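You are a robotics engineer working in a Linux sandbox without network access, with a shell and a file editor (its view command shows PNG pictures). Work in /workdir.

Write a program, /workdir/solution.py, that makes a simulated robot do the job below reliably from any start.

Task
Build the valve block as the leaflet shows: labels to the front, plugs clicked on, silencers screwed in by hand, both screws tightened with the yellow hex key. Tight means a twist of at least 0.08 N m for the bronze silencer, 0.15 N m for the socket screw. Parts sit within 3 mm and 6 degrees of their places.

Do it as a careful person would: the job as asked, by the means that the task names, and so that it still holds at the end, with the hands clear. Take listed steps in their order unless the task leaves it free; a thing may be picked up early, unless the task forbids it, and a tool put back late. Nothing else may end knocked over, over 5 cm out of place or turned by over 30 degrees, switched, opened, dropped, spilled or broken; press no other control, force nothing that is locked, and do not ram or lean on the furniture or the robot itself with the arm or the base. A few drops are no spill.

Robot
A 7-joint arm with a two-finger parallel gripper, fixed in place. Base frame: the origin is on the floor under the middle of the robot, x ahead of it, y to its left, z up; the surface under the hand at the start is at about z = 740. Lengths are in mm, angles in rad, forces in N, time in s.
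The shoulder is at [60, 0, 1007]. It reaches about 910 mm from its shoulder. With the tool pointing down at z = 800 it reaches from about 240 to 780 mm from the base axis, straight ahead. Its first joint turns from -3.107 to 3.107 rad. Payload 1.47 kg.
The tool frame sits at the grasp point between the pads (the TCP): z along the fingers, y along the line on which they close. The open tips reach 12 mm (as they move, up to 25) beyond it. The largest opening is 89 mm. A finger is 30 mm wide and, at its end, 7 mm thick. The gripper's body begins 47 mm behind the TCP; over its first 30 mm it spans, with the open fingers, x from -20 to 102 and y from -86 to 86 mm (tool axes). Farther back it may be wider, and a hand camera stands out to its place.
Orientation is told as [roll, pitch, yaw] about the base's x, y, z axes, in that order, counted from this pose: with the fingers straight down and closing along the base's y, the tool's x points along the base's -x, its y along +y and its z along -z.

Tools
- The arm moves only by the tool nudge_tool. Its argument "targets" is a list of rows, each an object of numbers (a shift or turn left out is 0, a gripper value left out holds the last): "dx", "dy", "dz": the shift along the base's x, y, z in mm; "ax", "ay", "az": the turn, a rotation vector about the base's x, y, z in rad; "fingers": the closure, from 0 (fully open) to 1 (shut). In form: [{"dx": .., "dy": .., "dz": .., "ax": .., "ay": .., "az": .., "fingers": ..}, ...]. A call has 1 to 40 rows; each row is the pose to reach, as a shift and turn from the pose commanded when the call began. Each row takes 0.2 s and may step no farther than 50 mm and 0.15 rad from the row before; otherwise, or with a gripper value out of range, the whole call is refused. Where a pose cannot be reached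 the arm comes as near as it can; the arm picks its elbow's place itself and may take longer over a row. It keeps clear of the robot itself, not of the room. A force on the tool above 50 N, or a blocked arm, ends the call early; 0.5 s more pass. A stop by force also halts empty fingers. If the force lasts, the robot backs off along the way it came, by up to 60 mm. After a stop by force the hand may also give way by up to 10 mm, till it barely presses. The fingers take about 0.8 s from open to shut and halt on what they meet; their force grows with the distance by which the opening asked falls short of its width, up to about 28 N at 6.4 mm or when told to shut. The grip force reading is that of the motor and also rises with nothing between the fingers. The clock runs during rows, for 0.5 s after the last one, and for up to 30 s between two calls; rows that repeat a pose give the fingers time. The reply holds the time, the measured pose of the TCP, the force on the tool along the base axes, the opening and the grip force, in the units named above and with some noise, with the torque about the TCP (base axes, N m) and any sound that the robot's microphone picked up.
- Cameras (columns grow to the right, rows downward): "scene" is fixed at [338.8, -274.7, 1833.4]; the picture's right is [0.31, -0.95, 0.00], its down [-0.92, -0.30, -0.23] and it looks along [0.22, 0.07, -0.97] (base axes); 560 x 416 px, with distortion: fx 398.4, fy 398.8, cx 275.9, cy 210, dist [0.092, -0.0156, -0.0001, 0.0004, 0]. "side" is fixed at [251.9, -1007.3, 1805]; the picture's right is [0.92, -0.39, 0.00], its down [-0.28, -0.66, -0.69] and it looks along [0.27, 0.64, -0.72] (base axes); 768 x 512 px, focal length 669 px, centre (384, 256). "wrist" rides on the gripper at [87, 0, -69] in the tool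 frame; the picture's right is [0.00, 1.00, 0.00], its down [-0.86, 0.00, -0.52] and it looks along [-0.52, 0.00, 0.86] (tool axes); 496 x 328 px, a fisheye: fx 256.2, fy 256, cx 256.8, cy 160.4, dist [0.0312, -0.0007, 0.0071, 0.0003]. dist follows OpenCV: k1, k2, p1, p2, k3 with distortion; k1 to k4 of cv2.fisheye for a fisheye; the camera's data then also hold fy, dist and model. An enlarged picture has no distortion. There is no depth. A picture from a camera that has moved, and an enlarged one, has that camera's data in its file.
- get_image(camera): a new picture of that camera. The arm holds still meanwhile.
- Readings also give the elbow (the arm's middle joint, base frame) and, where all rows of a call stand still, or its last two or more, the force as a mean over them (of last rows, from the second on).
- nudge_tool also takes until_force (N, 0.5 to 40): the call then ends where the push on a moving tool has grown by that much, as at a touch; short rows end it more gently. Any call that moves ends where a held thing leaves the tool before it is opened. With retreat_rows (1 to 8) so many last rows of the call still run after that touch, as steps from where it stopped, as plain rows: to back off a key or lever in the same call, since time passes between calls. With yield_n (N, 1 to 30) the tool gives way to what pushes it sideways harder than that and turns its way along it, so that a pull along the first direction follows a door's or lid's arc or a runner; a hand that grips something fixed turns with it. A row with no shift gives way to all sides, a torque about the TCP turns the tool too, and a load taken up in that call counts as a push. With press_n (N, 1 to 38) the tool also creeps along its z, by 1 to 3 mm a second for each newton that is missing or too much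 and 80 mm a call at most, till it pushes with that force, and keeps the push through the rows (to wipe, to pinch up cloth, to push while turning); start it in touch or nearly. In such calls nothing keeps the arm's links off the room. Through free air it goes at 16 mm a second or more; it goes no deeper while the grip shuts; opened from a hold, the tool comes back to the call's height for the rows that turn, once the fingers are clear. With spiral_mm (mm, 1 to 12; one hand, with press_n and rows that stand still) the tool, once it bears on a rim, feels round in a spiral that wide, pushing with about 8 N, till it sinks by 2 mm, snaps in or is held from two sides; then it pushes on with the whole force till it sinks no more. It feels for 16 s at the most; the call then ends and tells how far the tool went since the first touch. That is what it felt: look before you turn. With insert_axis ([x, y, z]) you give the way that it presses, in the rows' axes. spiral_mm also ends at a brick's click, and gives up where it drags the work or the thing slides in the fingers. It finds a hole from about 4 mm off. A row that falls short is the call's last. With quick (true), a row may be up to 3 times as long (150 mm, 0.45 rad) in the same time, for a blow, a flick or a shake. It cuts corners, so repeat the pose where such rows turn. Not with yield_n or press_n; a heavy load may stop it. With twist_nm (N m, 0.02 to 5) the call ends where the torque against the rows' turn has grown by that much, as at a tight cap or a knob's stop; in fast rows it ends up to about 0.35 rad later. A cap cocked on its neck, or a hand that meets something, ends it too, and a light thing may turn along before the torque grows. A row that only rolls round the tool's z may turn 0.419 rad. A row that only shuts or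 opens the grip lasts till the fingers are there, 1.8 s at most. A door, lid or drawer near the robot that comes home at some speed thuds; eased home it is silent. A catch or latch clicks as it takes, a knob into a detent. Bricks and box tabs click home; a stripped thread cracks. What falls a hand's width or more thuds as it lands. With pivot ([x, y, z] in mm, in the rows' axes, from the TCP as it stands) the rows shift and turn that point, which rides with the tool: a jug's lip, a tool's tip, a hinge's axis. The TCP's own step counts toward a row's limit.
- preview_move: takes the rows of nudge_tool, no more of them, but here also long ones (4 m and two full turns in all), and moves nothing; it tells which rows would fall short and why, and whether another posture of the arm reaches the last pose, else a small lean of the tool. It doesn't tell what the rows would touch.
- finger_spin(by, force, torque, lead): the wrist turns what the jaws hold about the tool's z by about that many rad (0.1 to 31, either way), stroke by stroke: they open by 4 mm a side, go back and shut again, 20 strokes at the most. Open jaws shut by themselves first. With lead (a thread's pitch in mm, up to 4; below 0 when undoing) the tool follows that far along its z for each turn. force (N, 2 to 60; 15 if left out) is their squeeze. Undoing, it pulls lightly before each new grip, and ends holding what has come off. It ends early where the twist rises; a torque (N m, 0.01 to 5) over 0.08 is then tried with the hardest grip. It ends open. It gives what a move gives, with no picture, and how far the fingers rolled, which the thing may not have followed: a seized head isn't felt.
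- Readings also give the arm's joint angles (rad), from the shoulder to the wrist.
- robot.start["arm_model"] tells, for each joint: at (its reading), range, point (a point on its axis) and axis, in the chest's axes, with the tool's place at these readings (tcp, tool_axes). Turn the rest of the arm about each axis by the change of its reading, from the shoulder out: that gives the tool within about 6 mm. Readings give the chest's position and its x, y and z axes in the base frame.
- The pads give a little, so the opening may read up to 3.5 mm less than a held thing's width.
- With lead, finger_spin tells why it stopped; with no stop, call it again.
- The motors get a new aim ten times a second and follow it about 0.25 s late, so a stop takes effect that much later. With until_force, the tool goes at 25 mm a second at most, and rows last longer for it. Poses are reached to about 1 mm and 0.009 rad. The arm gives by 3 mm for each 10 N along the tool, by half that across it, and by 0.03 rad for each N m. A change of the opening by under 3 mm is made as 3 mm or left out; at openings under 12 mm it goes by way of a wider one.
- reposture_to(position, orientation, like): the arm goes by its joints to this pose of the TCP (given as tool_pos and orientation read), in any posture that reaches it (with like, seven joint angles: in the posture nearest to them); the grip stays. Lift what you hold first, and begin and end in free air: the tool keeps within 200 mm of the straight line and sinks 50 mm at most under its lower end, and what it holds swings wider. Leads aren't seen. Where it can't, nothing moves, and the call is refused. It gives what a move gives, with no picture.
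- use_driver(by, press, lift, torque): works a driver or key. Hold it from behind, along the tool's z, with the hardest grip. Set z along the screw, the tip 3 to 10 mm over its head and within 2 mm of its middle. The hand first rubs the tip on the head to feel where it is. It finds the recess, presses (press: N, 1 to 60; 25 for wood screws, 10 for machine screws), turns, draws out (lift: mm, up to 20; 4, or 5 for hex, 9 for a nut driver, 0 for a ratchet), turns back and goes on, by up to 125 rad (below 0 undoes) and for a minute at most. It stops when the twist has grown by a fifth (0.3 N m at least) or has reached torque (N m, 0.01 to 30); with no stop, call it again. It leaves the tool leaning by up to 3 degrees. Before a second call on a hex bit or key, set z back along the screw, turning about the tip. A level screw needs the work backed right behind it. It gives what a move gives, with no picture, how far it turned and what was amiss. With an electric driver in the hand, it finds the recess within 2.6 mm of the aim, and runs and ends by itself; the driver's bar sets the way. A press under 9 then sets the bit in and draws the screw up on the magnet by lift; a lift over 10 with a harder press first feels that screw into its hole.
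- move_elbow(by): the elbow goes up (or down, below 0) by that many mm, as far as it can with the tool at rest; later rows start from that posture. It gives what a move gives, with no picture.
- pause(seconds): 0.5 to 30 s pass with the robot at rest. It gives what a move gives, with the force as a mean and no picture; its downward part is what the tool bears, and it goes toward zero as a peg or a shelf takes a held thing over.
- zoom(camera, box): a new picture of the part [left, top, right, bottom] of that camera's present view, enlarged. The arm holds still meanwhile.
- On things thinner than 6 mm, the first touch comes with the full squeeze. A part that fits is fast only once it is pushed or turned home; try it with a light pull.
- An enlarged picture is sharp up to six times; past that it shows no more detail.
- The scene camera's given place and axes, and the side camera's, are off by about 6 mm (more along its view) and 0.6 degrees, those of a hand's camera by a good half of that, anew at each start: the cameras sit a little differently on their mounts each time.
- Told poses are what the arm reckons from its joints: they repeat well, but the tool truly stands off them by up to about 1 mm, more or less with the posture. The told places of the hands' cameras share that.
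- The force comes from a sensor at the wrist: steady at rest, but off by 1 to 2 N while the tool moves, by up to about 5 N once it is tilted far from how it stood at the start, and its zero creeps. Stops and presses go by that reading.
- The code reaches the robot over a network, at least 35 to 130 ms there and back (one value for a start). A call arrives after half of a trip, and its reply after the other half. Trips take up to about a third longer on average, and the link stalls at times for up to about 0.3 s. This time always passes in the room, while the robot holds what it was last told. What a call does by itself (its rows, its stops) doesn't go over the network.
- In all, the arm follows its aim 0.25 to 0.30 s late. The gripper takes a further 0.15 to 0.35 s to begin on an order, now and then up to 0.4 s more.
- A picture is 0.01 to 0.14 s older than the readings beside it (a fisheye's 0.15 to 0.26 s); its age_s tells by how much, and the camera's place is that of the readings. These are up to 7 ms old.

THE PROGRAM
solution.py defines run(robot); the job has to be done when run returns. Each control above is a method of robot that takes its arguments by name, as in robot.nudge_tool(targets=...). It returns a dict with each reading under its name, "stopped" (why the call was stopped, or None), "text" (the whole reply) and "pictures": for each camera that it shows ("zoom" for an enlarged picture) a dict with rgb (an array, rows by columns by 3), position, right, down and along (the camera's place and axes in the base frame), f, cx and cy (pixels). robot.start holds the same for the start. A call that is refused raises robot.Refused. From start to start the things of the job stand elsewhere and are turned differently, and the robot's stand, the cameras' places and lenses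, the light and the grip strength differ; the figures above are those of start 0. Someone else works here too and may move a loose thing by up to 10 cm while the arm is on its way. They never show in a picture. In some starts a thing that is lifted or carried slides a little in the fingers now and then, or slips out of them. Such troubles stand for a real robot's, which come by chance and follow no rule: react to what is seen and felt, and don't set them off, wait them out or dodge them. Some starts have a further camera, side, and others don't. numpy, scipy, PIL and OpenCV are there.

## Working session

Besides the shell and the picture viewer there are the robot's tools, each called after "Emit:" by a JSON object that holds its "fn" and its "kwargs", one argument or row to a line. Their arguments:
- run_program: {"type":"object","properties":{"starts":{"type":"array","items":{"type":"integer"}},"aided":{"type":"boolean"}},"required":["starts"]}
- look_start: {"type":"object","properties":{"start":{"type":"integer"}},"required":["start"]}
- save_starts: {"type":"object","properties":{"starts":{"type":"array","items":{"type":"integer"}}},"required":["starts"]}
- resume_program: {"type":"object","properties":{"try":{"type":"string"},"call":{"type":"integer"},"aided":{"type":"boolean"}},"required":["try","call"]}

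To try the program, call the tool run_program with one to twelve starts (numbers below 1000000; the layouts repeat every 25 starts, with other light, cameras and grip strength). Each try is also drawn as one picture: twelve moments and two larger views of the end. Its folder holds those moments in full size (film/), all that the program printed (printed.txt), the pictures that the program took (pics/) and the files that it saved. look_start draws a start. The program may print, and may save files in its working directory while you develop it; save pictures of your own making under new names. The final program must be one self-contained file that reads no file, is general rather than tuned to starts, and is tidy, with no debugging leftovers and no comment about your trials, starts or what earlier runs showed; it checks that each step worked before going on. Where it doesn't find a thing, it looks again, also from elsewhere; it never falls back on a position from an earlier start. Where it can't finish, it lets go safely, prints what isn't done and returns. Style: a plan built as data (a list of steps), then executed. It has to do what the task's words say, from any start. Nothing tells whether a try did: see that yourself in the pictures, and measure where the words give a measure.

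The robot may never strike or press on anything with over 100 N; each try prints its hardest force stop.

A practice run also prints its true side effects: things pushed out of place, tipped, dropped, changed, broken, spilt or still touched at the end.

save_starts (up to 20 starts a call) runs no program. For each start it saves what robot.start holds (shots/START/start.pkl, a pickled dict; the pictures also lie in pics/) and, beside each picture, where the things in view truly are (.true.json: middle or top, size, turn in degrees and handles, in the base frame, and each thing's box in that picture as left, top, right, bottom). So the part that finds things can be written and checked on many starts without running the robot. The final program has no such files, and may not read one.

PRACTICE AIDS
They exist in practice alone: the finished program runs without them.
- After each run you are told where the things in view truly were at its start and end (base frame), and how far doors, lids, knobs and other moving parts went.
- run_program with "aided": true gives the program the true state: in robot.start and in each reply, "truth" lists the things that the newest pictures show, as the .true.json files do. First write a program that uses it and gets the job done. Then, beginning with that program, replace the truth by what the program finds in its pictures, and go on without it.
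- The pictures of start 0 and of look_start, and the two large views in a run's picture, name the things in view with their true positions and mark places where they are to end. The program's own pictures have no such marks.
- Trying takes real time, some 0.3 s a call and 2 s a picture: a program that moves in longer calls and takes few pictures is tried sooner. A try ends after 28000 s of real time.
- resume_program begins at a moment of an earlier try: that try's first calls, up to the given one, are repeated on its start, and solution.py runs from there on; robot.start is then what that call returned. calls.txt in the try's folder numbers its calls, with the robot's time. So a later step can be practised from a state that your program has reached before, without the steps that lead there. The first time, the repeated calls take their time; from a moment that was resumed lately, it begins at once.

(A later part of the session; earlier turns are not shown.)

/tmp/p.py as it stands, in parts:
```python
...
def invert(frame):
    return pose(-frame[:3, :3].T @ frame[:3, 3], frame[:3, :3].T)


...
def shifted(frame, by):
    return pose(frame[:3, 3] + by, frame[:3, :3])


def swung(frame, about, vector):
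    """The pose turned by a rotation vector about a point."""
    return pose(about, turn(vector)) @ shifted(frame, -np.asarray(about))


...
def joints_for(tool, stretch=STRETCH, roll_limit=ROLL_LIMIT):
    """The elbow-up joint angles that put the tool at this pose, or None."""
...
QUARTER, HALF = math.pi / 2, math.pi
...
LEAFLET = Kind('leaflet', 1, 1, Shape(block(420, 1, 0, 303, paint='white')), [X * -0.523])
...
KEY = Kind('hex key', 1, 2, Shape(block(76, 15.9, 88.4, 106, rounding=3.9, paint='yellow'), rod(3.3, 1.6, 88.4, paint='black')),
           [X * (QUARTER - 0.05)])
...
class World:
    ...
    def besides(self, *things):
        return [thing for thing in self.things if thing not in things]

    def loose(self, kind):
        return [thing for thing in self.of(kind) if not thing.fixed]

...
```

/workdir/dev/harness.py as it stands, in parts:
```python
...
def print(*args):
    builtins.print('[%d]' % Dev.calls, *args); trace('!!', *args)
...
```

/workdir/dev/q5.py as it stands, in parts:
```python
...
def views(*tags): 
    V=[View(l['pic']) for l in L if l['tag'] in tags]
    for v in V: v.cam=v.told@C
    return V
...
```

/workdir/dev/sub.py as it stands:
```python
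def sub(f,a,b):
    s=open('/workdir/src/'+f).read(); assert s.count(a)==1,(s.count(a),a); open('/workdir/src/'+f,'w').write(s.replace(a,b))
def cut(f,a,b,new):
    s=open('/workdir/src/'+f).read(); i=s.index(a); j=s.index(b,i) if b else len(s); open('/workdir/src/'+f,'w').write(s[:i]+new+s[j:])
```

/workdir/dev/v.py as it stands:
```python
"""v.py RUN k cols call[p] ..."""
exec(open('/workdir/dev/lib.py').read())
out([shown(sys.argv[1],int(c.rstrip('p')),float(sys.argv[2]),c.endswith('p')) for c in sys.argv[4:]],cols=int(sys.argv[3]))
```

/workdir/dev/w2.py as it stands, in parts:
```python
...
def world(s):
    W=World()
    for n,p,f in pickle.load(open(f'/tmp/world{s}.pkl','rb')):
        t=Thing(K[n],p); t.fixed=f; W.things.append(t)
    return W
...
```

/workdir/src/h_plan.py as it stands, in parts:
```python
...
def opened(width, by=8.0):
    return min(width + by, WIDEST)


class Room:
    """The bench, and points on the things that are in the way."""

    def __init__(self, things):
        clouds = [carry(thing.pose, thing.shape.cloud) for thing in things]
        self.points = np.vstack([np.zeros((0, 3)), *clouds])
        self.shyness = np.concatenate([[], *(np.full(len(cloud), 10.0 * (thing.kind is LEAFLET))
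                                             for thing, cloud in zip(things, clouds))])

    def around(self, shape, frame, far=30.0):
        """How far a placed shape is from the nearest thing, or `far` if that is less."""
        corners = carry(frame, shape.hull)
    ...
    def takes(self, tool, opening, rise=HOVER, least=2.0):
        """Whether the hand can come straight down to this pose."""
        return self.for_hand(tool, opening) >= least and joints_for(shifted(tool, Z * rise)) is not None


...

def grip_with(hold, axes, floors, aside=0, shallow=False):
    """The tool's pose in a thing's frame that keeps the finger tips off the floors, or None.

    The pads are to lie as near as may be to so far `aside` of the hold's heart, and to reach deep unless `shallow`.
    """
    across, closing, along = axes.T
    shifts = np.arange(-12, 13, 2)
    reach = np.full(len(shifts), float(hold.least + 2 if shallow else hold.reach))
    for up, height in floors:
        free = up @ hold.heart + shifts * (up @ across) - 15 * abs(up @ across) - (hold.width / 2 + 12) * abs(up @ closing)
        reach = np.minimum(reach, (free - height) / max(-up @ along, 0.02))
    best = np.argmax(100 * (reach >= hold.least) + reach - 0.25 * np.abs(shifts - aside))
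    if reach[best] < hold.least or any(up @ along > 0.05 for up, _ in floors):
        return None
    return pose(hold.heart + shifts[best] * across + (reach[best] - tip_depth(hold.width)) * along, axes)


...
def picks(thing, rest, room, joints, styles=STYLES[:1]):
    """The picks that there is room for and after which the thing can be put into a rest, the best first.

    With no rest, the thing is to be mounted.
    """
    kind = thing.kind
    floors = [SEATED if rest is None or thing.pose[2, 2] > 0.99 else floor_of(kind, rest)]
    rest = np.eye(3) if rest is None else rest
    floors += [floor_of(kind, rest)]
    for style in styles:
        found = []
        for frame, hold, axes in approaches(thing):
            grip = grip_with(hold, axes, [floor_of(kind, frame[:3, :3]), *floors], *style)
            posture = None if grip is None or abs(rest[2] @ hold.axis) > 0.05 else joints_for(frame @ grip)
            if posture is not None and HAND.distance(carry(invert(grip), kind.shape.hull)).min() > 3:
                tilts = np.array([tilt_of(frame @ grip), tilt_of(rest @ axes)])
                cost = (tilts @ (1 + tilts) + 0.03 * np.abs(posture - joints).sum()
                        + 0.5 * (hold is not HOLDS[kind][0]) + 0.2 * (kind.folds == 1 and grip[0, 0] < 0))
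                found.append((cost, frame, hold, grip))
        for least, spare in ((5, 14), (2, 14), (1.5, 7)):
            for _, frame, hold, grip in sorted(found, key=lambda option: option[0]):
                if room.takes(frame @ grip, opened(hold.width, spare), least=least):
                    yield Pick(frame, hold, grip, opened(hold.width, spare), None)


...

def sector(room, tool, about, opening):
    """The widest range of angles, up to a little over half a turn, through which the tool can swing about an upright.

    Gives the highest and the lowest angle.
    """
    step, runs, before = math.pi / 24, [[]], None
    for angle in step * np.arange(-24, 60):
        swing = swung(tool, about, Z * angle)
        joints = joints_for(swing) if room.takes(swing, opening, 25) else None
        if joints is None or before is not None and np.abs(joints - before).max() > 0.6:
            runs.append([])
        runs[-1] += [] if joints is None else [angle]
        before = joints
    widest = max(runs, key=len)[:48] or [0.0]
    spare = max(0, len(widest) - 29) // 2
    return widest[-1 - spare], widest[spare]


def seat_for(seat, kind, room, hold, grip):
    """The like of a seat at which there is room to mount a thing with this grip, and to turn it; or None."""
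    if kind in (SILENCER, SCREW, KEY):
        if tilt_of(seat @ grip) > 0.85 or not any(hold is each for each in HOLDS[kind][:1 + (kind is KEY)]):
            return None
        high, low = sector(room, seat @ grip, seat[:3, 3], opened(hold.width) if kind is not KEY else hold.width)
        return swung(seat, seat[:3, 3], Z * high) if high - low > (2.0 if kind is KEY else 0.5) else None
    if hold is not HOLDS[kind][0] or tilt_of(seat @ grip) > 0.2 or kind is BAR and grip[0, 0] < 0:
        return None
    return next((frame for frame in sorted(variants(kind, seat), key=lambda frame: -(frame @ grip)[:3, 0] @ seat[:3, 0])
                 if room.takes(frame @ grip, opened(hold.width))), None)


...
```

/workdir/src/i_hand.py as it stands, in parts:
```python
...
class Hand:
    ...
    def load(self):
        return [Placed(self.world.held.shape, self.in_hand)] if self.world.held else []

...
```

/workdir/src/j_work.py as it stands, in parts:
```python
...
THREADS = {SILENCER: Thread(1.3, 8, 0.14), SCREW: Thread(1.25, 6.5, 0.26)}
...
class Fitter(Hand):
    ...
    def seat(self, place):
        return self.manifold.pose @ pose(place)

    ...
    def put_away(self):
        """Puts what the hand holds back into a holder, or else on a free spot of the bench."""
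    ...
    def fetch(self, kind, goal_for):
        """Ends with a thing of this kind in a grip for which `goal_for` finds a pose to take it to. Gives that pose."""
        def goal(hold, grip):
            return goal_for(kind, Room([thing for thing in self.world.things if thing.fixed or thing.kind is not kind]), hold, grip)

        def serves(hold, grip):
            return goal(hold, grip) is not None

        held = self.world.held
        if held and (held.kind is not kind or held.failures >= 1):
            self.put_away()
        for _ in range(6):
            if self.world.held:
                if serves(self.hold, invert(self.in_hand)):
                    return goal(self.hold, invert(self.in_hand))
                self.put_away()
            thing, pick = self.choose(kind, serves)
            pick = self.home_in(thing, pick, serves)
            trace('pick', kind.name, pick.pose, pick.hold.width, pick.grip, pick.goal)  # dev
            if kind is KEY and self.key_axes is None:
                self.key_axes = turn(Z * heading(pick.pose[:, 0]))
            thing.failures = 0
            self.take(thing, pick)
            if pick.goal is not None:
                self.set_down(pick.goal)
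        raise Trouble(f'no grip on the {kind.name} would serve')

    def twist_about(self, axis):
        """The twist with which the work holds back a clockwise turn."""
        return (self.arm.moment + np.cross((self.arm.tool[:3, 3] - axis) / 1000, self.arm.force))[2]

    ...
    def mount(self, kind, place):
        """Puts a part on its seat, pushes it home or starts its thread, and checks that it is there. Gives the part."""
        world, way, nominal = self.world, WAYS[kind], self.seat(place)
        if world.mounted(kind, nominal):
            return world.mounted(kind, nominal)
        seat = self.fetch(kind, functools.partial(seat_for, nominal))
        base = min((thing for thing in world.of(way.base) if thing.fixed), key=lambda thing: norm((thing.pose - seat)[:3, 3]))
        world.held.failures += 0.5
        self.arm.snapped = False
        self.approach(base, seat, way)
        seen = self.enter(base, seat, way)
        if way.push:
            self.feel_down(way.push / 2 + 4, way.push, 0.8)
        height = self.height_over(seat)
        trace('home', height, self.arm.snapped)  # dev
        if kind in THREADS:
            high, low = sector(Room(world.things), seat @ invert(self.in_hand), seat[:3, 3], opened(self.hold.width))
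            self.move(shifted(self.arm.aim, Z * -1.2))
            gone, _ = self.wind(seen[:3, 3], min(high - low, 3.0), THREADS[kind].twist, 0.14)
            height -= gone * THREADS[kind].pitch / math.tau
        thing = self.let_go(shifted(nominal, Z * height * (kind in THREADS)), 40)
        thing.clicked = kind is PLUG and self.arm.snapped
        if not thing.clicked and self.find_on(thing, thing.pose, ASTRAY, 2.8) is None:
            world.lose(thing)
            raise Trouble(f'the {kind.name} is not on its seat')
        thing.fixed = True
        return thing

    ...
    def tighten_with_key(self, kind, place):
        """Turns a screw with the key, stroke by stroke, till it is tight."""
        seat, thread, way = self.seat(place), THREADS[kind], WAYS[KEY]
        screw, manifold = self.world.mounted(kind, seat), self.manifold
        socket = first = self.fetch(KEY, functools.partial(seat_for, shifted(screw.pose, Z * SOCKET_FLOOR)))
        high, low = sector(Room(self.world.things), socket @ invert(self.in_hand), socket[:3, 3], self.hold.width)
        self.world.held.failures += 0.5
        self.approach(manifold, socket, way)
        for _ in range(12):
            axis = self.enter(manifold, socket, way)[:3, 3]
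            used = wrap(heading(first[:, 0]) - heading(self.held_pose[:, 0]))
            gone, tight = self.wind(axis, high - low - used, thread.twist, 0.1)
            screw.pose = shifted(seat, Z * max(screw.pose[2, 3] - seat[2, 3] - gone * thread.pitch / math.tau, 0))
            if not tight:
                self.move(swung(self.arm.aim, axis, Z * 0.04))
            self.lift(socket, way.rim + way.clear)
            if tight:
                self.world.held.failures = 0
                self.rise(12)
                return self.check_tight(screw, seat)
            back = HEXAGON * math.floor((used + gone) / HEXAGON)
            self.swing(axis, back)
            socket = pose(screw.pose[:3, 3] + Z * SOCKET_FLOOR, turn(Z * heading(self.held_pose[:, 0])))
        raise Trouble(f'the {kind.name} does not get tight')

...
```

```bash
cd /workdir && python3 dev/v.py 028_start116 0.6 4 329 337 348 188; sed -n 329,341p runs/028_start116/calls.txt | tr '\n' ';'; L(){ awk -v a=$2 -v b=$3 '$1>=a && $1<=b' runs/$1/log.txt | sed 's/stopped in row [0-9]*: the //' | cut -c1-${4:-170}; }; L 028_start114 250 275; L 028_start115 195 215;  L 028_start114 128 150
```

```text
329 560.1 s zoom;330 562.2 s nudge_tool;331 564.0 s nudge_tool;332 565.3 s nudge_tool;333 566.9 s nudge_tool;334 567.0 s zoom;335 569.5 s nudge_tool;336 572.5 s nudge_tool;337 572.7 s zoom;338 575.2 s nudge_tool;339 576.7 s nudge_tool;340 578.1 s nudge_tool;341 579.8 s nudge_tool; 250  455.1 wind 3.000 0.022 [ 3.4 -0.4 -0.3] None
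 253  457.4 measured screw [0.44 0.44 0.  ] [0.29 0.1  0.03][-0.001 -0.002 -0.002] P(a194 s1.00 p0.78 e0.95 m80)
 253  457.4 ==== step 17 run the left screw down cpu 112
 253  457.4 ==== step 18 start the right screw in its post cpu 112
 256  461.1 examined screw <[ 467.4 -103.3  746.3] yaw -0.72 zz 0.15> P(a215 s1.00 p0.92 e0.80 m78) []
 256  461.1 pick screw <[ 467.4 -103.3  746.4] yaw 2.43 zz 0.15> 13 <[  0.  -23.2  13. ] yaw 1.57 zz -0.64> <[460. -80. 757.] yaw 2.75 zz 1.00>
 259  466.1 before closing P(a170 s1.00 p0.97 e0.71 m49) 3.892
 261  469.2 !! start the right screw in its post: the fingers did not find the screw as it was seen
 263  471.1 examined screw <[ 467.2 -103.2  746.3] yaw -0.72 zz 0.15> P(a216 s1.00 p0.92 e0.81 m79) []
 263  471.1 pick screw <[ 467.2 -103.2  746.4] yaw 2.42 zz 0.15> 13 <[  0.  -23.2  13. ] yaw 1.57 zz -0.64> <[460. -80. 757.] yaw 2.75 zz 1.00>
 266  476.2 before closing P(a166 s1.00 p0.97 e0.70 m45) 0.731
 271  483.4 held 0 [-0.02 -0.55  0.04][ 0.     0.028 -0.003] P(a164 s1.00 p0.94 e0.94 m75) P(a164 s1.00 p0.94 e0.94 m75)
 195  343.9 noticed screw <[ 523.  -219.3  746.3] yaw 1.07 zz 0.15> P(a239 s1.00 p0.95 e0.69 m68)
 198  352.5 examined screw <[ 521.  -222.5  746.3] yaw 1.01 zz 0.15> P(a254 s1.00 p0.95 e0.75 m91) [(50, 28), (54, 28), (66, 27)]
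 198  352.5 pick screw <[ 521.  -222.4  746.3] yaw 0.97 zz 0.15> 13 <[ 0.  24.3  8.3] yaw 1.57 zz -0.17> <[ 498.5 -236.3  746.3] yaw 0.39 zz 0.15>
 201  361.8 before closing P(a250 s1.00 p0.97 e0.84 m118) 0.410
 203  365.2 >> held thing left the tool
 204  366.3 !! start the right screw in its post: the screw slipped out of the fingers
 207  369.6 noticed screw <[ 476.3 -125.8  746.3] yaw -1.12 zz 0.15> P(a250 s1.00 p0.97 e0.68 m73)
 210  375.7 examined screw <[ 476.3 -125.9  746.3] yaw -1.13 zz 0.15> P(a251 s1.00 p0.96 e0.67 m64) []
 210  375.7 pick screw <[ 476.6 -125.7  746.3] yaw -1.14 zz 0.15> 13 <[ 0.  22.4 15.1] yaw 1.57 zz -0.82> <[ 500. -120.  757.] yaw -0.39 zz 1.00>
 213  381.0 before closing P(a251 s1.00 p0.84 e0.71 m69) 0.402
 130  243.7 examined silencer <[ 569.5 -263.4  749.9] yaw 0.78 zz -0.04> P(a601 s1.00 p0.93 e0.93 m268) []
 130  243.7 pick silencer <[ 569.6 -263.4  750. ] yaw -2.36 zz -0.04> 19 <[  0.  -22.1  20.1] yaw 1.57 zz -0.42> <[ 500. -240.  747.] yaw 3.14 zz 1.00>
 133  249.0 before closing P(a492 s1.00 p0.85 e0.92 m253) 0.753
 136  254.6 >> stopped: the held thing left the tool
 137  255.7 !! start the right silencer in its port: the silencer slipped out of the fingers
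 141  261.8 noticed silencer <[ 553.  -273.2  749.8] yaw 1.20 zz -0.04> P(a683 s1.00 p0.93 e0.84 m226)
 144  277.6 examined silencer <[ 553.8 -273.1  749.9] yaw 1.18 zz -0.04> P(a668 s1.00 p0.94 e0.84 m221) []
 144  277.6 pick silencer <[ 553.8 -273.1  749.9] yaw 1.17 zz -0.04> 19 <[ 0.  23.6 23. ] yaw -1.57 zz 0.00> <[ 586.9 -296.6  749.8] yaw -2.75 zz -0.04>
 147  291.4 before closing P(a610 s1.00 p0.90 e0.88 m228) 0.475
```

View /workdir/view/a.png

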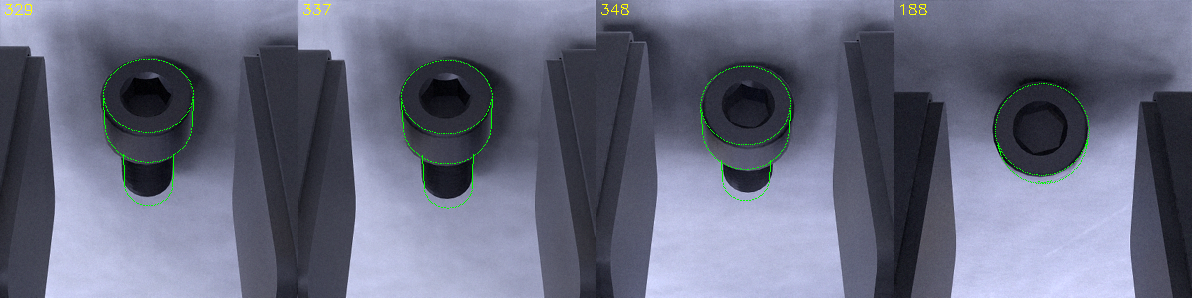

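```bash
cd /workdir && cat > /tmp/e6.py <<'EOF'
exec(open('/workdir/dev/sub.py').read())
sub('h_plan.py','''    """The bench, and points on the things that are in the way."""

    def __init__(self, things):''','''    """The bench, and points on the things that are in the way. Distances to them count as `leeway` mm more."""

    def __init__(self, things, leeway=0.0):''')
sub('h_plan.py','''np.full(len(cloud), 10.0 * (thing.kind is LEAFLET))''','''np.full(len(cloud), 10.0 * (thing.kind is LEAFLET) - leeway)''')
cut('h_plan.py','def grip_with(','    for up, height in floors:','''def grip_with(kind, hold, axes, floors, aside=0, shallow=False):
    """The tool's pose in a thing's frame that keeps the finger tips off the floors, or None.

    The pads are to lie as near as may be to so far `aside` of the hold's heart, and to reach deep unless `shallow`.
    """
    across, closing, along = axes.T
    least = hold.least + (0 if kind.folds or hold.axis[2] else 4 * (1 - abs(along[2])))     # well past a round side's middle
    shifts = np.arange(-12, 13, 2)
    reach = np.full(len(shifts), float(least + 2 if shallow else max(hold.reach, least + 1)))
''')
sub('h_plan.py','(reach >= hold.least)','(reach >= least)')
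sub('h_plan.py','reach[best] < hold.least','reach[best] < least')
sub('h_plan.py','grip = grip_with(hold,','grip = grip_with(kind, hold,')
sub('h_plan.py','room.takes(swing, opening, 25)','room.takes(swing, opening, 36)')
sub('h_plan.py','''        high, low = sector(room, seat @ grip, seat[:3, 3], opened(hold.width) if kind is not KEY else hold.width)
''','''        high, low = sector(room, shifted(seat @ grip, Z * 3), seat[:3, 3], hold.width if kind is KEY else opened(hold.width))
''')
sub('j_work.py','''sector(Room(world.things), seat @ invert(self.in_hand), seat[:3, 3], opened(self.hold.width))''','''sector(Room(world.things, 1), shifted(seat @ invert(self.in_hand), Z * 3), seat[:3, 3], opened(self.hold.width))''')
cut('j_work.py','        def goal(hold, grip):','            thing, pick = self.choose','''        def goal(hold, grip, leeway=0.0):
            return goal_for(kind, Room(self.world.besides(*self.world.loose(kind)), leeway), hold, grip)

        def serves(hold, grip):
            return goal(hold, grip) is not None

        held = self.world.held
        if held and (held.kind is not kind or held.failures >= 1):
            self.put_away()
        for _ in range(7):
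            if self.world.held:
                for found in (goal(self.hold, invert(self.in_hand), leeway) for leeway in (0, 1.2)):
                    if found is not None:
                        return found
                self.put_away()
''')
EOF
python3 /tmp/e6.py; python3 dev/build.py prod out=/tmp/p.py; (python3 dev/w3.py screw 24 1 > /tmp/o1 &  python3 dev/w3.py silencer 20 1 > /tmp/o2; wait); paste /tmp/o1 /tmp/o2 | cut -c1-170
```

```text
1958 lines
unused: [] []
long lines: 10
0 start2 16 rest 1 r662 rel0.3 room2 w13 t0.41 R zz0.1 3s	0 start6 3 rest 1 r646 rel-2.9 room12 w19 t0.30 R zz1.0 1s
1 start6 18 rest 1 r681 rel-2.8 room60 w13 t0.37 R zz1.0 1s	1 start100 3 rest 1 r564 rel-0.4 room29 w19 t0.39 R zz1.0 1s
2 start100 18 rest 1 r553 rel-0.4 room59 w13 t0.37 R zz1.0 1s	2 start104 3 rest 1 r501 rel-0.5 room2 w20 t0.04 R zz-0.0 5s
3 start109 18 rest 1 r616 rel-1.0 room45 w25 t0.00 R zz0.1 5s	3 start1 3 rest 2 r760 rel0.7 room60 w19 t0.35 R zz-0.5 0s
4 start6 18 rest 2 r531 rel0.3 room29 w13 t0.00 R zz-0.5 0s	4 start10 1 rest 1 r644 rel-2.7 room8 w39 t0.04 R zz-0.0 5s
5 start1 18 rest 2 r790 rel0.8 room60 w13 t0.35 R zz-0.5 0s	5 start103 1 rest 2 r491 rel0.6 room60 w19 t0.00 R zz-0.5 0s
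6 start10 16 rest 1 r620 rel-2.6 room41 w13 t0.29 R zz1.0 1s	6 start103 3 rest 1 r528 rel2.3 room29 w19 t0.83 0s
7 start103 16 rest 2 r573 rel0.7 room16 w13 t0.00 R zz-0.5 0s	7 start100 1 rest 2 r637 rel-0.3 room26 w19 t0.00 R zz-0.5 0s
8 start103 18 rest 1 r581 rel2.3 room16 w25 t0.02 R zz0.1 4s	8 start104 3 rest 1 r632 rel-2.6 room9 w20 t0.65 R zz-0.0 5s
9 start104 18 rest 1 r480 rel-2.1 room25 w13 t0.55 R zz1.0 1s	9 start10 1 rest 1 r601 rel-0.8 room30 w20 t0.04 R zz-0.0 6s
10 start1 18 rest 1 r640 rel0.6 room25 w13 t0.29 R zz1.0 1s	10 start10 3 rest 1 r551 rel-1.2 room3 w19 t1.00 R zz1.0 1s
11 start104 18 rest 1 r683 rel-2.6 room8 w13 t0.46 R zz1.0 1s	11 start10 1 rest 1 r669 rel1.7 room17 w19 t0.30 R zz1.0 1s
12 start10 16 rest 1 r698 rel-0.7 room2 NONE 12s	12 start100 3 rest 1 r648 rel-2.9 room16 w19 t0.30 R zz1.0 1s
13 start10 18 rest 1 r623 rel-1.2 room7 w13 t0.11 R zz1.0 1s	13 start104 1 rest 1 r484 rel-0.3 room4 w20 t0.04 R zz-0.0 4s
14 start100 18 rest 1 r707 rel-2.9 room35 w13 t0.37 R zz1.0 0s	14 start109 3 rest 1 r578 rel-1.7 room25 w19 t0.39 R zz1.0 1s
15 start103 16 rest 1 r824 rel-1.6 room60 w25 t0.51 R zz0.1 2s	15 start104 1 rest 1 r426 rel1.6 room60 w19 t0.83 0s
16 start109 18 rest 1 r649 rel-1.6 room34 w13 t0.37 R zz1.0 1s	16 start2 1 rest 1 r650 rel1.2 room2 w39 t0.09 R zz-0.0 5s
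17 start100 16 rest 1 r526 rel1.7 room7 w25 t0.19 R zz0.1 7s	17 start6 1 rest 1 r757 rel0.3 room59 w19 t0.22 R zz-0.0 3s
18 start104 16 rest 1 r547 rel1.7 room60 w13 t0.81 R zz1.0 0s	18 start1 3 rest 2 r703 rel-2.1 room60 w19 t0.00 R zz-0.5 0s
19 start2 16 rest 1 r648 rel1.3 room1 w25 t0.16 R zz0.1 6s	19 start103 3 rest 1 r642 rel2.3 room60 w19 t0.83 0s
20 start6 16 rest 1 r774 rel0.4 room60 w13 t0.32 R zz0.1 1s	
21 start1 18 rest 2 r739 rel-2.0 room60 w13 t0.09 R zz-0.5 0s	
22 start2 18 rest 1 r755 rel2.7 room50 w13 t0.20 R zz0.1 3s	
23 start103 18 rest 1 r728 rel2.3 room60 w13 t0.81 R zz1.0 0s	
```

```bash
cd /workdir && cat > /tmp/e7.py <<'EOF'
exec(open('/workdir/dev/sub.py').read())
cut('h_plan.py','def sector(room','def seat_for(','''def arcs(room, tool, about, opening, first, last):
    """The unbroken runs of angles between two bounds through which the tool can swing about an upright."""
    runs, before = [[]], None
    for angle in np.arange(first, last + 0.01, math.pi / 24):
        swing = swung(tool, about, Z * angle)
        joints = joints_for(swing) if room.takes(swing, opening, 36) else None
        if joints is None or before is not None and np.abs(joints - before).max() > 0.6:
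            runs.append([])
        runs[-1] += [] if joints is None else [angle]
        before = joints
    return runs


def sector(room, tool, about, opening):
    """The highest and the lowest angle of the widest swing, of a little over half a turn at most, about an upright."""
    widest = max(arcs(room, tool, about, opening, -HALF, 2.5 * HALF), key=len)[:48] or [0.0]
    spare = max(0, len(widest) - 29) // 2
    return widest[-1 - spare], widest[spare]


''')
sub('j_work.py','''            high, low = sector(Room(world.things, 1), shifted(seat @ invert(self.in_hand), Z * 3), seat[:3, 3], opened(self.hold.width))
''','')
sub('j_work.py','min(high - low, 3.0), THREADS','min(self.stroke(seat, opened(self.hold.width)), 3.0), THREADS')
sub('j_work.py','''        high, low = sector(Room(self.world.things), socket @ invert(self.in_hand), socket[:3, 3], self.hold.width)
''','''        stroke = self.stroke(socket, self.hold.width)
''')
sub('j_work.py','high - low - used','stroke - used')
sub('j_work.py','''    def twist_about(self''','''    def stroke(self, seat, opening):
        """How far there is room to turn the held thing clockwise from this pose on its seat."""
        tool = shifted(seat @ invert(self.in_hand), Z * 3)
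        return -min(arcs(Room(self.world.things, 1.3), tool, seat[:3, 3], opening, -7 * HALF / 6, 0)[-1], default=0)

    def twist_about(self''')
EOF
python3 /tmp/e7.py; python3 dev/build.py prod out=/tmp/p.py; cat dev/w2.py | head -30;  (python3 dev/w2.py 0 3 4 > /tmp/o1 &  python3 dev/w2.py 5 11 2 > /tmp/o2; wait); cat /tmp/o1 /tmp/o2 | cut -c1-400
```

```text
1964 lines
unused: [] []
long lines: 9
exec(open('/workdir/dev/lib.py').read())
K={k.name:k for k in KINDS}
def world(s):
    W=World()
    for n,p,f in pickle.load(open(f'/tmp/world{s}.pkl','rb')):
        t=Thing(K[n],p); t.fixed=f; W.things.append(t)
    return W
if __name__=='__main__':
  for s in map(int,sys.argv[1:]):
    W=world(s); M=W.of(MANIFOLD)[0].pose; q=joints_for(lookout(600,10,QUARTER)); line=[]
    for st in PLAN:
        if st.skill is Fitter.mount: kind,place=st.details[:2]
        elif st.skill is Fitter.tighten_with_key: kind,place=KEY,np.array(st.details[1])+Z*4.7
        else: continue
        seat=M@pose(place); t0=time.time()
        suited=lambda h,g: seat_for(seat,kind,Room([t for t in W.things if t.fixed or t.kind is not kind]),h,g)
        serves=lambda h,g: suited(h,g) is not None
        plans=[(t,plan_pick(W,t,serves,q)) for t in W.loose(kind)]
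        t,p=min(plans,key=lambda pl:(pl[1] is None,bool(pl[1]) and pl[1].goal is not None))
        d='NONE(%s zz%.1f)'%(t.middle.round(),t.pose[2,2]) if p is None else 'w%d t%.2f%s'%(p.hold.width,tilt_of(p.pose@p.grip),'' if p.goal is None else ' R')
        if p and p.goal is None:
            a=shifted(p.pose@p.grip,Z*55); b=shifted(suited(p.hold,p.grip),Z*WAYS[kind].hover)@p.grip
            if joints_for(b) is None: d+=' UNREACH'
            else:
                r=route(Room(W.besides(t)),a,b,joints_for(a),p.hold.width,[Placed(kind.shape,invert(p.grip))])
                d+=' NOROUTE' if r is None else ' +%d'%(r[0][2,3]-a[2,3])
        line.append('%s:%s %.0fs'%(kind.name[:3],d,time.time()-t0))
        if kind is not KEY: t.pose=seat; t.fixed=True
    print(s,' | '.join(line))
0 sil:w19 t0.00 +25 1s | sil:w19 t0.00 +0 1s | val:w52 t0.09 +44 0s | val:w52 t0.00 +44 0s | val:w52 t0.09 +44 0s | bla:w52 t0.00 +44 0s | plu:w20 t0.00 +0 2s | plu:w20 t0.00 R 2s | plu:w20 t0.35 R 0s | cla:w26 t0.00 +66 0s | scr:w13 t0.00 +56 1s | scr:w13 t0.09 +0 1s | hex:w16 t0.44 +56 0s | hex:w16 t0.44 +34 0s
3 sil:w19 t0.00 +24 1s | sil:w19 t0.00 +0 1s | val:w52 t0.00 +44 1s | val:w52 t0.00 +44 0s | val:w52 t0.00 +44 0s | bla:w52 t0.00 +44 0s | plu:w18 t0.00 R 2s | plu:w20 t0.44 R 1s | plu:w20 t0.61 R 0s | cla:w26 t0.00 +66 0s | scr:w13 t0.09 +57 2s | scr:w13 t0.00 +0 1s | hex:w76 t0.26 +56 1s | hex:w76 t0.26 +0 0s
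4 sil:w19 t0.00 +24 1s | sil:w19 t0.00 +0 1s | val:w52 t0.09 +44 1s | val:w52 t0.00 +44 0s | val:w52 t0.00 +44 0s | bla:w52 t0.00 +44 0s | plu:w18 t0.52 R 2s | plu:w20 t0.00 R 2s | plu:w20 t0.96 R 0s | cla:w26 t0.00 +66 0s | scr:w13 t0.00 +57 2s | scr:w13 t0.00 +13 1s | hex:w76 t0.09 +34 1s | hex:w76 t0.09 +0 0s
5 sil:w19 t0.00 +24 1s | sil:w19 t0.00 +0 1s | val:w52 t0.00 +44 0s | val:w52 t0.00 +44 0s | val:w52 t0.00 +44 0s | bla:w52 t0.17 +44 0s | plu:w20 t0.00 +0 1s | plu:w20 t0.61 R 1s | plu:w20 t0.61 R 0s | cla:w26 t0.00 +66 0s | scr:w13 t0.00 +57 2s | scr:w13 t0.00 +0 1s | hex:w76 t0.26 +34 1s | hex:w76 t0.26 +0 0s
11 sil:w19 t0.00 +24 1s | sil:w19 t0.00 +0 1s | val:w52 t0.00 +44 1s | val:w52 t0.00 +44 0s | val:w22 t0.35 R 0s | bla:w52 t0.00 +44 0s | plu:w20 t0.00 +0 1s | plu:w20 t0.61 R 1s | plu:w20 t0.96 R 0s | cla:w26 t0.00 +66 0s | scr:w13 t0.00 +57 2s | scr:w13 t0.00 +13 1s | hex:w76 t0.35 +12 1s | hex:w76 t0.35 +0 0s
2 sil:w19 t0.00 +24 1s | sil:w19 t0.00 +0 1s | val:w52 t0.00 +44 1s | val:w52 t0.00 +44 1s | val:w52 t0.26 R 0s | bla:w52 t0.00 +44 0s | plu:w20 t0.00 +0 3s | plu:w20 t0.00 R 3s | plu:w18 t0.00 R 2s | cla:w26 t0.00 +66 0s | scr:w13 t0.00 +57 2s | scr:w13 t0.00 +0 1s | hex:w76 t0.00 +34 0s | hex:w76 t0.00 +0 0s
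```

```bash
cd /workdir && python3 dev/build.py
```

```text
2048 lines
```

Emit:
{"fn": "run_program", "kwargs": {
  "starts": [125,128,129,136]
}}

```text
start 125: the program ran to its end; ended at 1841 s after 1214 calls; force stops 0; side effects: none; picture: runs/029_start125/film.png
truly, at the start (base frame, mm): air valve middle [752.0, 190.0, 760.0], turned -117.0 degrees; air valve middle [770.0, 118.0, 760.0], turned -109.0 degrees; air valve middle [658.0, 73.0, 760.0], turned -76.0 degrees; blanking block middle [676.0, 314.0, 757.0], turned 173.0 degrees; clamp bar middle [390.0, -218.0, 747.0], turned 39.0 degrees; indicator plug middle [536.0, 89.0, 749.0], turned 167.0 degrees; indicator plug middle [698.0, 125.0, 753.0], turned -64.0 degrees; indicator plug middle [645.0, 9.0, 753.0], turned -99.0 degrees; bronze silencer middle [554.0, -422.0, 778.0], turned -101.0 degrees; socket screw middle [538.0, -505.0, 761.0], turned -101.0 degrees; bronze silencer middle [546.0, -464.0, 778.0], turned -101.0 degrees; socket screw middle [530.0, -546.0, 761.0], turned -101.0 degrees
truly, at the end (base frame, mm): air valve middle [640.0, -164.0, 796.0], turned -90.0 degrees; air valve middle [640.0, -196.0, 796.0], turned -90.0 degrees; air valve middle [639.0, -132.0, 796.0], turned -90.0 degrees; blanking block middle [640.0, -228.0, 793.0], turned -90.0 degrees; clamp bar middle [628.0, -180.0, 817.0], turned 90.0 degrees; indicator plug middle [654.0, -196.0, 823.0], turned 90.0 degrees; indicator plug middle [654.0, -164.0, 823.0], turned -90.0 degrees; indicator plug middle [653.0, -132.0, 823.0], turned 90.0 degrees; bronze silencer middle [658.0, -78.0, 789.0], turned -87.0 degrees; socket screw middle [628.0, -102.0, 821.0], turned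 2.0 degrees; bronze silencer middle [658.0, -282.0, 789.0], turned -26.0 degrees; socket screw middle [628.0, -258.0, 820.0], turned 96.0 degrees; t-handle hex key middle [460.0, -279.0, 762.0], turned -90.0 degrees
[182] put a valve on station 2: the valve slipped out of the fingers
[194] put a valve on station 2: the valve slipped out of the fingers
[444] lay the clamp bar on its posts: the fingers did not find the clamp bar as it was seen
[616] tighten the left screw with the key: the hex key did not touch its seat
[622] tighten the left screw with the key: the hex key has slid in the fingers
[723] tighten the left screw with the key: the hex key does not go into its seat
[823] tighten the left screw with the key: the hex key does not go into its seat
[925] tighten the left screw with the key: the hex key does not go into its seat
[1028] tighten the left screw with the key: the hex key does not go into its seat
[1081] tighten the left screw with the key: no hex key is to be seen
[1124] tighten the left screw with the key: no hex key is to be seen
[1167] tighten the left screw with the key: no hex key is to be seen
[1210] tighten the left screw with the key: no hex key is to be seen
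[1212] Not done from step 20 tighten the left screw with the key

start 128: the program ran to its end; ended at 1354 s after 817 calls; force stops 0; side effects: none; picture: runs/029_start128/film.png
truly, at the start (base frame, mm): air valve middle [712.0, 274.0, 760.0], turned 81.0 degrees; air valve middle [660.0, 139.0, 760.0], turned -71.0 degrees; air valve middle [721.0, 94.0, 760.0], turned -89.0 degrees; blanking block middle [574.0, 289.0, 757.0], turned -7.0 degrees; clamp bar middle [433.0, -122.0, 747.0], turned 62.0 degrees; indicator plug middle [550.0, 186.0, 753.0], turned -109.0 degrees; indicator plug middle [603.0, 183.0, 753.0], turned -80.0 degrees; indicator plug middle [522.0, -12.0, 749.0], turned -19.0 degrees; bronze silencer middle [523.0, -375.0, 778.0], turned -55.0 degrees; socket screw middle [571.0, -444.0, 761.0], turned -55.0 degrees; bronze silencer middle [547.0, -410.0, 778.0], turned -55.0 degrees; socket screw middle [595.0, -479.0, 761.0], turned -55.0 degrees
truly, at the end (base frame, mm): air valve middle [640.0, -146.0, 796.0], turned -90.0 degrees; air valve middle [640.0, -114.0, 796.0], turned -90.0 degrees; air valve middle [640.0, -82.0, 796.0], turned -90.0 degrees; blanking block middle [640.0, -178.0, 793.0], turned -90.0 degrees; clamp bar middle [627.0, -131.0, 817.0], turned 90.0 degrees; indicator plug middle [654.0, -82.0, 823.0], turned -90.0 degrees; indicator plug middle [654.0, -146.0, 823.0], turned -90.0 degrees; indicator plug middle [654.0, -114.0, 823.0], turned 90.0 degrees; bronze silencer middle [658.0, -28.0, 789.0], turned -66.0 degrees; socket screw middle [628.0, -52.0, 819.0], turned 12.0 degrees; bronze silencer middle [658.0, -232.0, 789.0], turned 2.0 degrees; socket screw middle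 [628.0, -208.0, 820.0], turned -92.0 degrees; leaflet middle [881.0, -19.0, 873.0], turned -91.0 degrees
[659] tighten the right screw with the key: the hex key has slid in the fingers
[725] put the key back: the hex key has slid in the fingers
[743] put the key back: the hex key slipped out of the fingers
[775] put the key back: the hex key has slid in the fingers
[817] done

start 129: the program ran to its end; ended at 1356 s after 832 calls; force stops 0; side effects: none; picture: runs/029_start129/film.png
truly, at the start (base frame, mm): air valve middle [770.0, 155.0, 760.0], turned -122.0 degrees; air valve middle [742.0, 206.0, 760.0], turned -85.0 degrees; air valve middle [664.0, 128.0, 760.0], turned -83.0 degrees; blanking block middle [522.0, 238.0, 757.0], turned -63.0 degrees; clamp bar middle [452.0, -20.0, 747.0], turned -69.0 degrees; indicator plug middle [540.0, 179.0, 749.0], turned 170.0 degrees; indicator plug middle [613.0, 213.0, 753.0], turned -114.0 degrees; indicator plug middle [699.0, 168.0, 753.0], turned -88.0 degrees; bronze silencer middle [534.0, -212.0, 778.0], turned -55.0 degrees; socket screw middle [582.0, -281.0, 761.0], turned -55.0 degrees; bronze silencer middle [558.0, -247.0, 778.0], turned -55.0 degrees; socket screw middle [606.0, -315.0, 761.0], turned -55.0 degrees; parts holder middle [570.0, -264.0, 753.0], turned -55.0 degrees; t-handle hex key middle [711.0, -273.0, 801.0], turned -69.0 degrees
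truly, at the end (base frame, mm): air valve middle [641.0, -64.0, 796.0], turned -89.0 degrees; air valve middle [641.0, -96.0, 796.0], turned -90.0 degrees; air valve middle [640.0, -32.0, 796.0], turned -90.0 degrees; blanking block middle [640.0, -128.0, 793.0], turned -90.0 degrees; clamp bar middle [627.0, -79.0, 817.0], turned -90.0 degrees; indicator plug middle [655.0, -96.0, 823.0], turned 90.0 degrees; indicator plug middle [654.0, -32.0, 823.0], turned -89.0 degrees; indicator plug middle [654.0, -64.0, 823.0], turned -89.0 degrees; bronze silencer middle [658.0, 22.0, 789.0], turned -70.0 degrees; socket screw middle [628.0, -2.0, 819.0], turned 9.0 degrees; bronze silencer middle [658.0, -182.0, 789.0], turned -23.0 degrees; socket screw middle [628.0, -158.0, 819.0], turned -123.0 degrees; t-handle hex key middle [712.0, -272.0, 801.0], turned -69.0 degrees; parts holder middle [570.0, -264.0, 753.0], turned -55.0 degrees; key holder middle [711.0, -273.0, 766.0], turned -69.0 degrees
[447] put a plug on valve 3: the plug does not go into its seat
[832] done

start 136: the program ran to its end; ended at 1119 s after 646 calls; force stops 0; side effects: none; picture: runs/029_start136/film.png
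truly, at the start (base frame, mm): air valve middle [800.0, 235.0, 760.0], turned -104.0 degrees; air valve middle [666.0, 238.0, 760.0], turned -94.0 degrees; air valve middle [695.0, 161.0, 760.0], turned -57.0 degrees; blanking block middle [538.0, 389.0, 757.0], turned 62.0 degrees; clamp bar middle [415.0, -46.0, 747.0], turned 122.0 degrees; indicator plug middle [503.0, 135.0, 749.0], turned 144.0 degrees; indicator plug middle [504.0, 196.0, 753.0], turned -74.0 degrees; indicator plug middle [560.0, 111.0, 753.0], turned -66.0 degrees; bronze silencer middle [528.0, -201.0, 778.0], turned -56.0 degrees; socket screw middle [576.0, -270.0, 761.0], turned -56.0 degrees; bronze silencer middle [552.0, -235.0, 778.0], turned -56.0 degrees; socket screw middle [599.0, -305.0, 761.0], turned -56.0 degrees; parts holder middle [564.0, -253.0, 753.0], turned -56.0 degrees
truly, at the end (base frame, mm): air valve middle [640.0, -96.0, 796.0], turned -90.0 degrees; air valve middle [640.0, -63.0, 796.0], turned -90.0 degrees; air valve middle [640.0, -32.0, 796.0], turned -90.0 degrees; blanking block middle [640.0, -128.0, 793.0], turned -90.0 degrees; clamp bar middle [627.0, -79.0, 817.0], turned 90.0 degrees; indicator plug middle [654.0, -63.0, 823.0], turned 90.0 degrees; indicator plug middle [654.0, -95.0, 823.0], turned -90.0 degrees; indicator plug middle [654.0, -31.0, 823.0], turned -90.0 degrees; bronze silencer middle [658.0, 22.0, 789.0], turned -60.0 degrees; socket screw middle [628.0, -2.0, 819.0], turned 49.0 degrees; bronze silencer middle [658.0, -182.0, 789.0], turned -19.0 degrees; socket screw middle [628.0, -158.0, 820.0], turned -37.0 degrees; parts holder middle [564.0, -253.0, 753.0], turned -56.0 degrees; leaflet middle [896.0, -40.0,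 873.0], turned -85.0 degrees
[646] done
```

```bash
cd /workdir; cat > dev/L.sh <<'EOF'
L(){ awk -v a=$2 -v b=$3 '$1>=a && $1<=b' runs/$1/log.txt | sed 's/stopped in row [0-9]*: the //; s/force on the tool changed by as much as was asked/F/' | cut -c1-${4:-170}; }
EOF
. dev/L.sh; L 029_start125 598 680 | grep -v " over "; grep -c tap runs/029_start125/log.txt
```

```text
 600 1052.1 examined hex key <[ 710.1 -445.9  747.7] yaw 2.10 zz 1.00> P(a1633 s1.00 p0.93 e0.84 m260) [(0, 0), (3, 0)]
 600 1052.1 pick hex key <[ 710.4 -446.4  747.4] yaw -1.04 zz 1.00> 16 <[ -6.8   0.  111.5] yaw 3.14 zz -0.91> None
 603 1056.5 before closing P(a1317 s1.00 p0.87 e0.93 m293) 1.579
 606 1060.7 REFUSED reposture_to it found no way there; nothing moved
 611 1067.8 base manifold [ 0.04 -0.94  0.02] P(a2622 s0.26 p0.97 e0.99 m643)
 611 1067.8 tip 0.020 116.211
 611 1067.8 held 1 [ 8.45  0.33 -4.11][ 0.003 -0.01   0.019] P(a405 s0.32 p0.69 e0.79 m107) P(a707 s0.49 p0.98 e0.93 m207)
 616 1075.6 !! tighten the left screw with the key: the hex key did not touch its seat
 616 1075.6 REFUSED reposture_to it found no way there; nothing moved
 621 1083.2 base manifold [-0.94 -0.23 -0.03] P(a9124 s0.72 p0.97 e0.96 m1363)
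 621 1083.2 tip 0.070 114.445
 621 1083.2 held 0 [-0.71  0.07 -0.65][-0.001  0.064  0.   ] P(a408 s0.33 p0.71 e0.85 m137) P(a408 s0.33 p0.71 e0.85 m137)
 622 1084.5 !! tighten the left screw with the key: the hex key has slid in the fingers
 626 1088.4 base key holder [ 0.39 -0.42  0.02] P(a5364 s1.00 p1.00 e0.96 m940)
 626 1088.4 tip -0.005 124.112
 626 1088.4 held 0 [ 0.47 -0.01 -0.51][-0.001  0.021  0.   ] P(a415 s0.35 p0.77 e0.84 m139) P(a415 s0.35 p0.77 e0.84 m139)
 629 1092.1 rim 3.551 None
 631 1093.1 base key holder [ 0.55  1.42 -0.03] P(a5335 s1.00 p1.00 e0.99 m958)
 631 1093.1 tip 0.000 113.393
 631 1093.1 held 0 [ 0.47 -0.04 -0.43][-0.001 -0.001  0.   ] P(a612 s0.51 p0.84 e0.84 m159) P(a612 s0.51 p0.84 e0.84 m159)
 634 1097.9 tap [0. 0. 0.] [ 0.45  0.24 39.1 ] [ 0.3 -0.2 -0.1]
 637 1099.9 base key holder [ 0.86  1.78 -0.02] P(a5324 s1.00 p1.00 e0.99 m958)
 637 1099.9 tip 0.000 113.524
 637 1099.9 held 0 [ 0.46 -0.01 -0.43][-0.     0.003  0.   ] P(a612 s0.51 p0.84 e0.84 m158) P(a612 s0.51 p0.84 e0.84 m158)
 639 1103.7 tap [-0.3 -0.3  0. ] [-0.56 -0.62 38.32] [ 0.5 -0.5 -0.3]
 642 1105.7 base key holder [ 0.95  1.69 -0.02] P(a5323 s1.00 p1.00 e0.99 m960)
 642 1105.7 tip 0.000 117.661
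 642 1105.7 held 0 [ 0.44 -0.07 -0.38][ 0.    -0.008  0.   ] P(a609 s0.50 p0.84 e0.85 m163) P(a609 s0.50 p0.84 e0.85 m163)
 645 1110.8 tap [-0.3  0.6  0. ] [ 0.84  0.62 38.25] [ 0.2 -0.3 -0.2]
 648 1112.8 base key holder [ 0.51  1.02 -0.02] P(a5307 s1.00 p1.00 e0.99 m961)
 648 1112.8 tip -0.005 114.160
 648 1112.8 held 0 [ 0.44  0.05 -0.38][-0.    -0.004  0.   ] P(a607 s0.49 p0.84 e0.85 m163) P(a607 s0.49 p0.84 e0.85 m163)
 650 1116.7 tap [-0.9  0.6  0. ] [-0.85  0.53 37.79] [ 0.4 -0.3 -0.3]
 653 1118.7 base key holder [ 0.91  1.09 -0.01] P(a5299 s1.00 p1.00 e0.99 m959)
 653 1118.7 tip 0.000 110.542
 653 1118.7 held 0 [ 0.49 -0.07 -0.36][ 0.001 -0.011  0.   ] P(a603 s0.48 p0.88 e0.87 m173) P(a603 s0.48 p0.88 e0.87 m173)
 655 1122.8 tap [ 0.6 -1.2  0. ] [ 0.76 -1.17 37.42] [ 0.5 -0.4 -0.1]
 658 1124.8 base key holder [ 0.63  1.37 -0.02] P(a5322 s1.00 p1.00 e0.98 m952)
 658 1124.8 tip 0.000 116.082
 658 1124.8 held 0 [ 0.4   0.1  -0.35][-0.001 -0.01   0.   ] P(a600 s0.47 p0.88 e0.88 m175) P(a600 s0.47 p0.88 e0.88 m175)
 661 1129.8 tap [-0.3  1.8  0. ] [-0.25  1.88 36.72] [ 0.7 -0.3 -0.1]
 664 1131.8 base key holder [ 0.67  1.6  -0.01] P(a5321 s1.00 p1.00 e0.99 m956)
 664 1131.8 tip 0.000 116.432
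 664 1131.8 held 0 [ 0.45 -0.06 -0.43][ 0.    -0.017  0.002] P(a583 s0.44 p0.92 e0.90 m182) P(a583 s0.44 p0.92 e0.90 m182)
 667 1137.1 tap [-1.2 -0.9  0. ] [-1.28 -1.04 36.45] [ 0.4 -0.4  0. ]
 670 1139.2 base key holder [0.6  0.18 0.01] P(a5292 s1.00 p1.00 e0.99 m954)
 670 1139.2 tip -0.005 117.845
 670 1139.2 held 0 [ 0.47 -0.05 -0.35][ 0.001 -0.001  0.001] P(a582 s0.44 p0.91 e0.91 m184) P(a582 s0.44 p0.91 e0.91 m184)
 673 1144.1 tap [2.1 0.  0. ] [ 2.06 -0.34 35.73] [ 0.4 -0.6 -0.4]
 676 1146.1 base key holder [ 0.1   0.92 -0.02] P(a5302 s1.00 p1.00 e0.99 m957)
 676 1146.1 tip -0.005 118.993
 676 1146.1 held 0 [ 0.23 -0.04 -0.21][ 0.001  0.005 -0.   ] P(a583 s0.45 p0.92 e0.91 m184) P(a583 s0.45 p0.92 e0.91 m184)
 679 1151.3 tap [-2.1  0.6  0. ] [-1.56  0.13 35.52] [ 0.6 -0.3 -0.1]
85
```

```bash
cd /workdir && python3 dev/v.py 029_start125 0.6 4 600 603 611 621 626 631 676 1082 1085 1088 1091 1094
```

```text
Traceback (most recent call last):
  File "/workdir/dev/v.py", line 3, in <module>
    out([shown(sys.argv[1],int(c.rstrip('p')),float(sys.argv[2]),c.endswith('p')) for c in sys.argv[4:]],cols=int(sys.argv[3]))
         ~~~~~^^^^^^^^^^^^^^^^^^^^^^^^^^^^^^^^^^^^^^^^^^^^^^^^^^^^^^^^^^^^^^^^^^^
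  File "<string>", line 43, in shown
  File "<string>", line 34, in getview
KeyError: 1082
```

View /workdir/view/a.png

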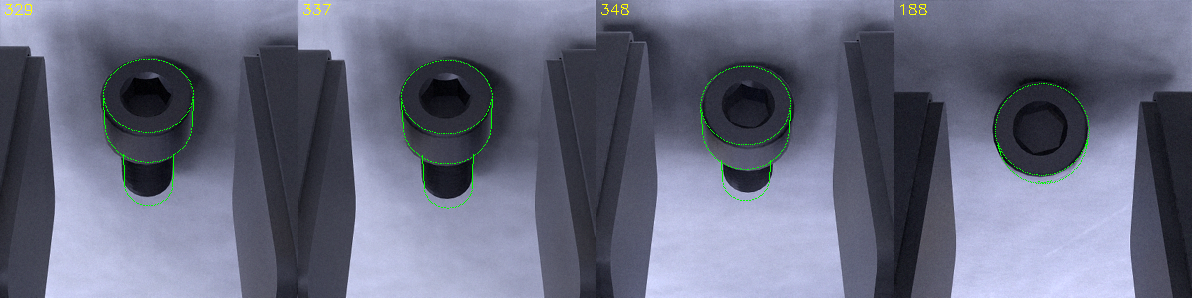

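```bash
cd /workdir && . dev/L.sh; L 029_start125 1020 1085; python3 -c "
import pickle
print([d['call'] for d in pickle.load(open('runs/029_start125/views.pkl','rb')) if 1025<d['call']<1060])"; python3 dev/v.py 029_start125 0.6 4 600 603 611 621 626 631 676 611p
```

```text
1020 1580.3 tap [-0.9 -2.7  0. ] [-0.29 -2.93 33.56] [ 0.6 -0.6 -0.1]
1023 1582.5 base key holder [ 0.59  1.68 -0.04] P(a5282 s1.00 p1.00 e0.98 m946)
1023 1582.5 tip -0.005 121.094
1023 1582.5 held 0 [0.01 0.02 0.02][ 0.001 -0.     0.   ] P(a546 s0.41 p0.98 e0.98 m212) P(a546 s0.41 p0.98 e0.98 m212)
1025 1584.6 over [-3.   0.9  0. ] [-2.77  0.3  46.11]
1026 1587.7 tap [-3.   0.9  0. ] [-2.37  0.4  33.31] [ 0.4 -0.5 -0.6]
1028 1589.8 !! tighten the left screw with the key: the hex key does not go into its seat
1081 1661.1 !! tighten the left screw with the key: no hex key is to be seen
[1035, 1038, 1041, 1044, 1046, 1049, 1052, 1055, 1058]
```

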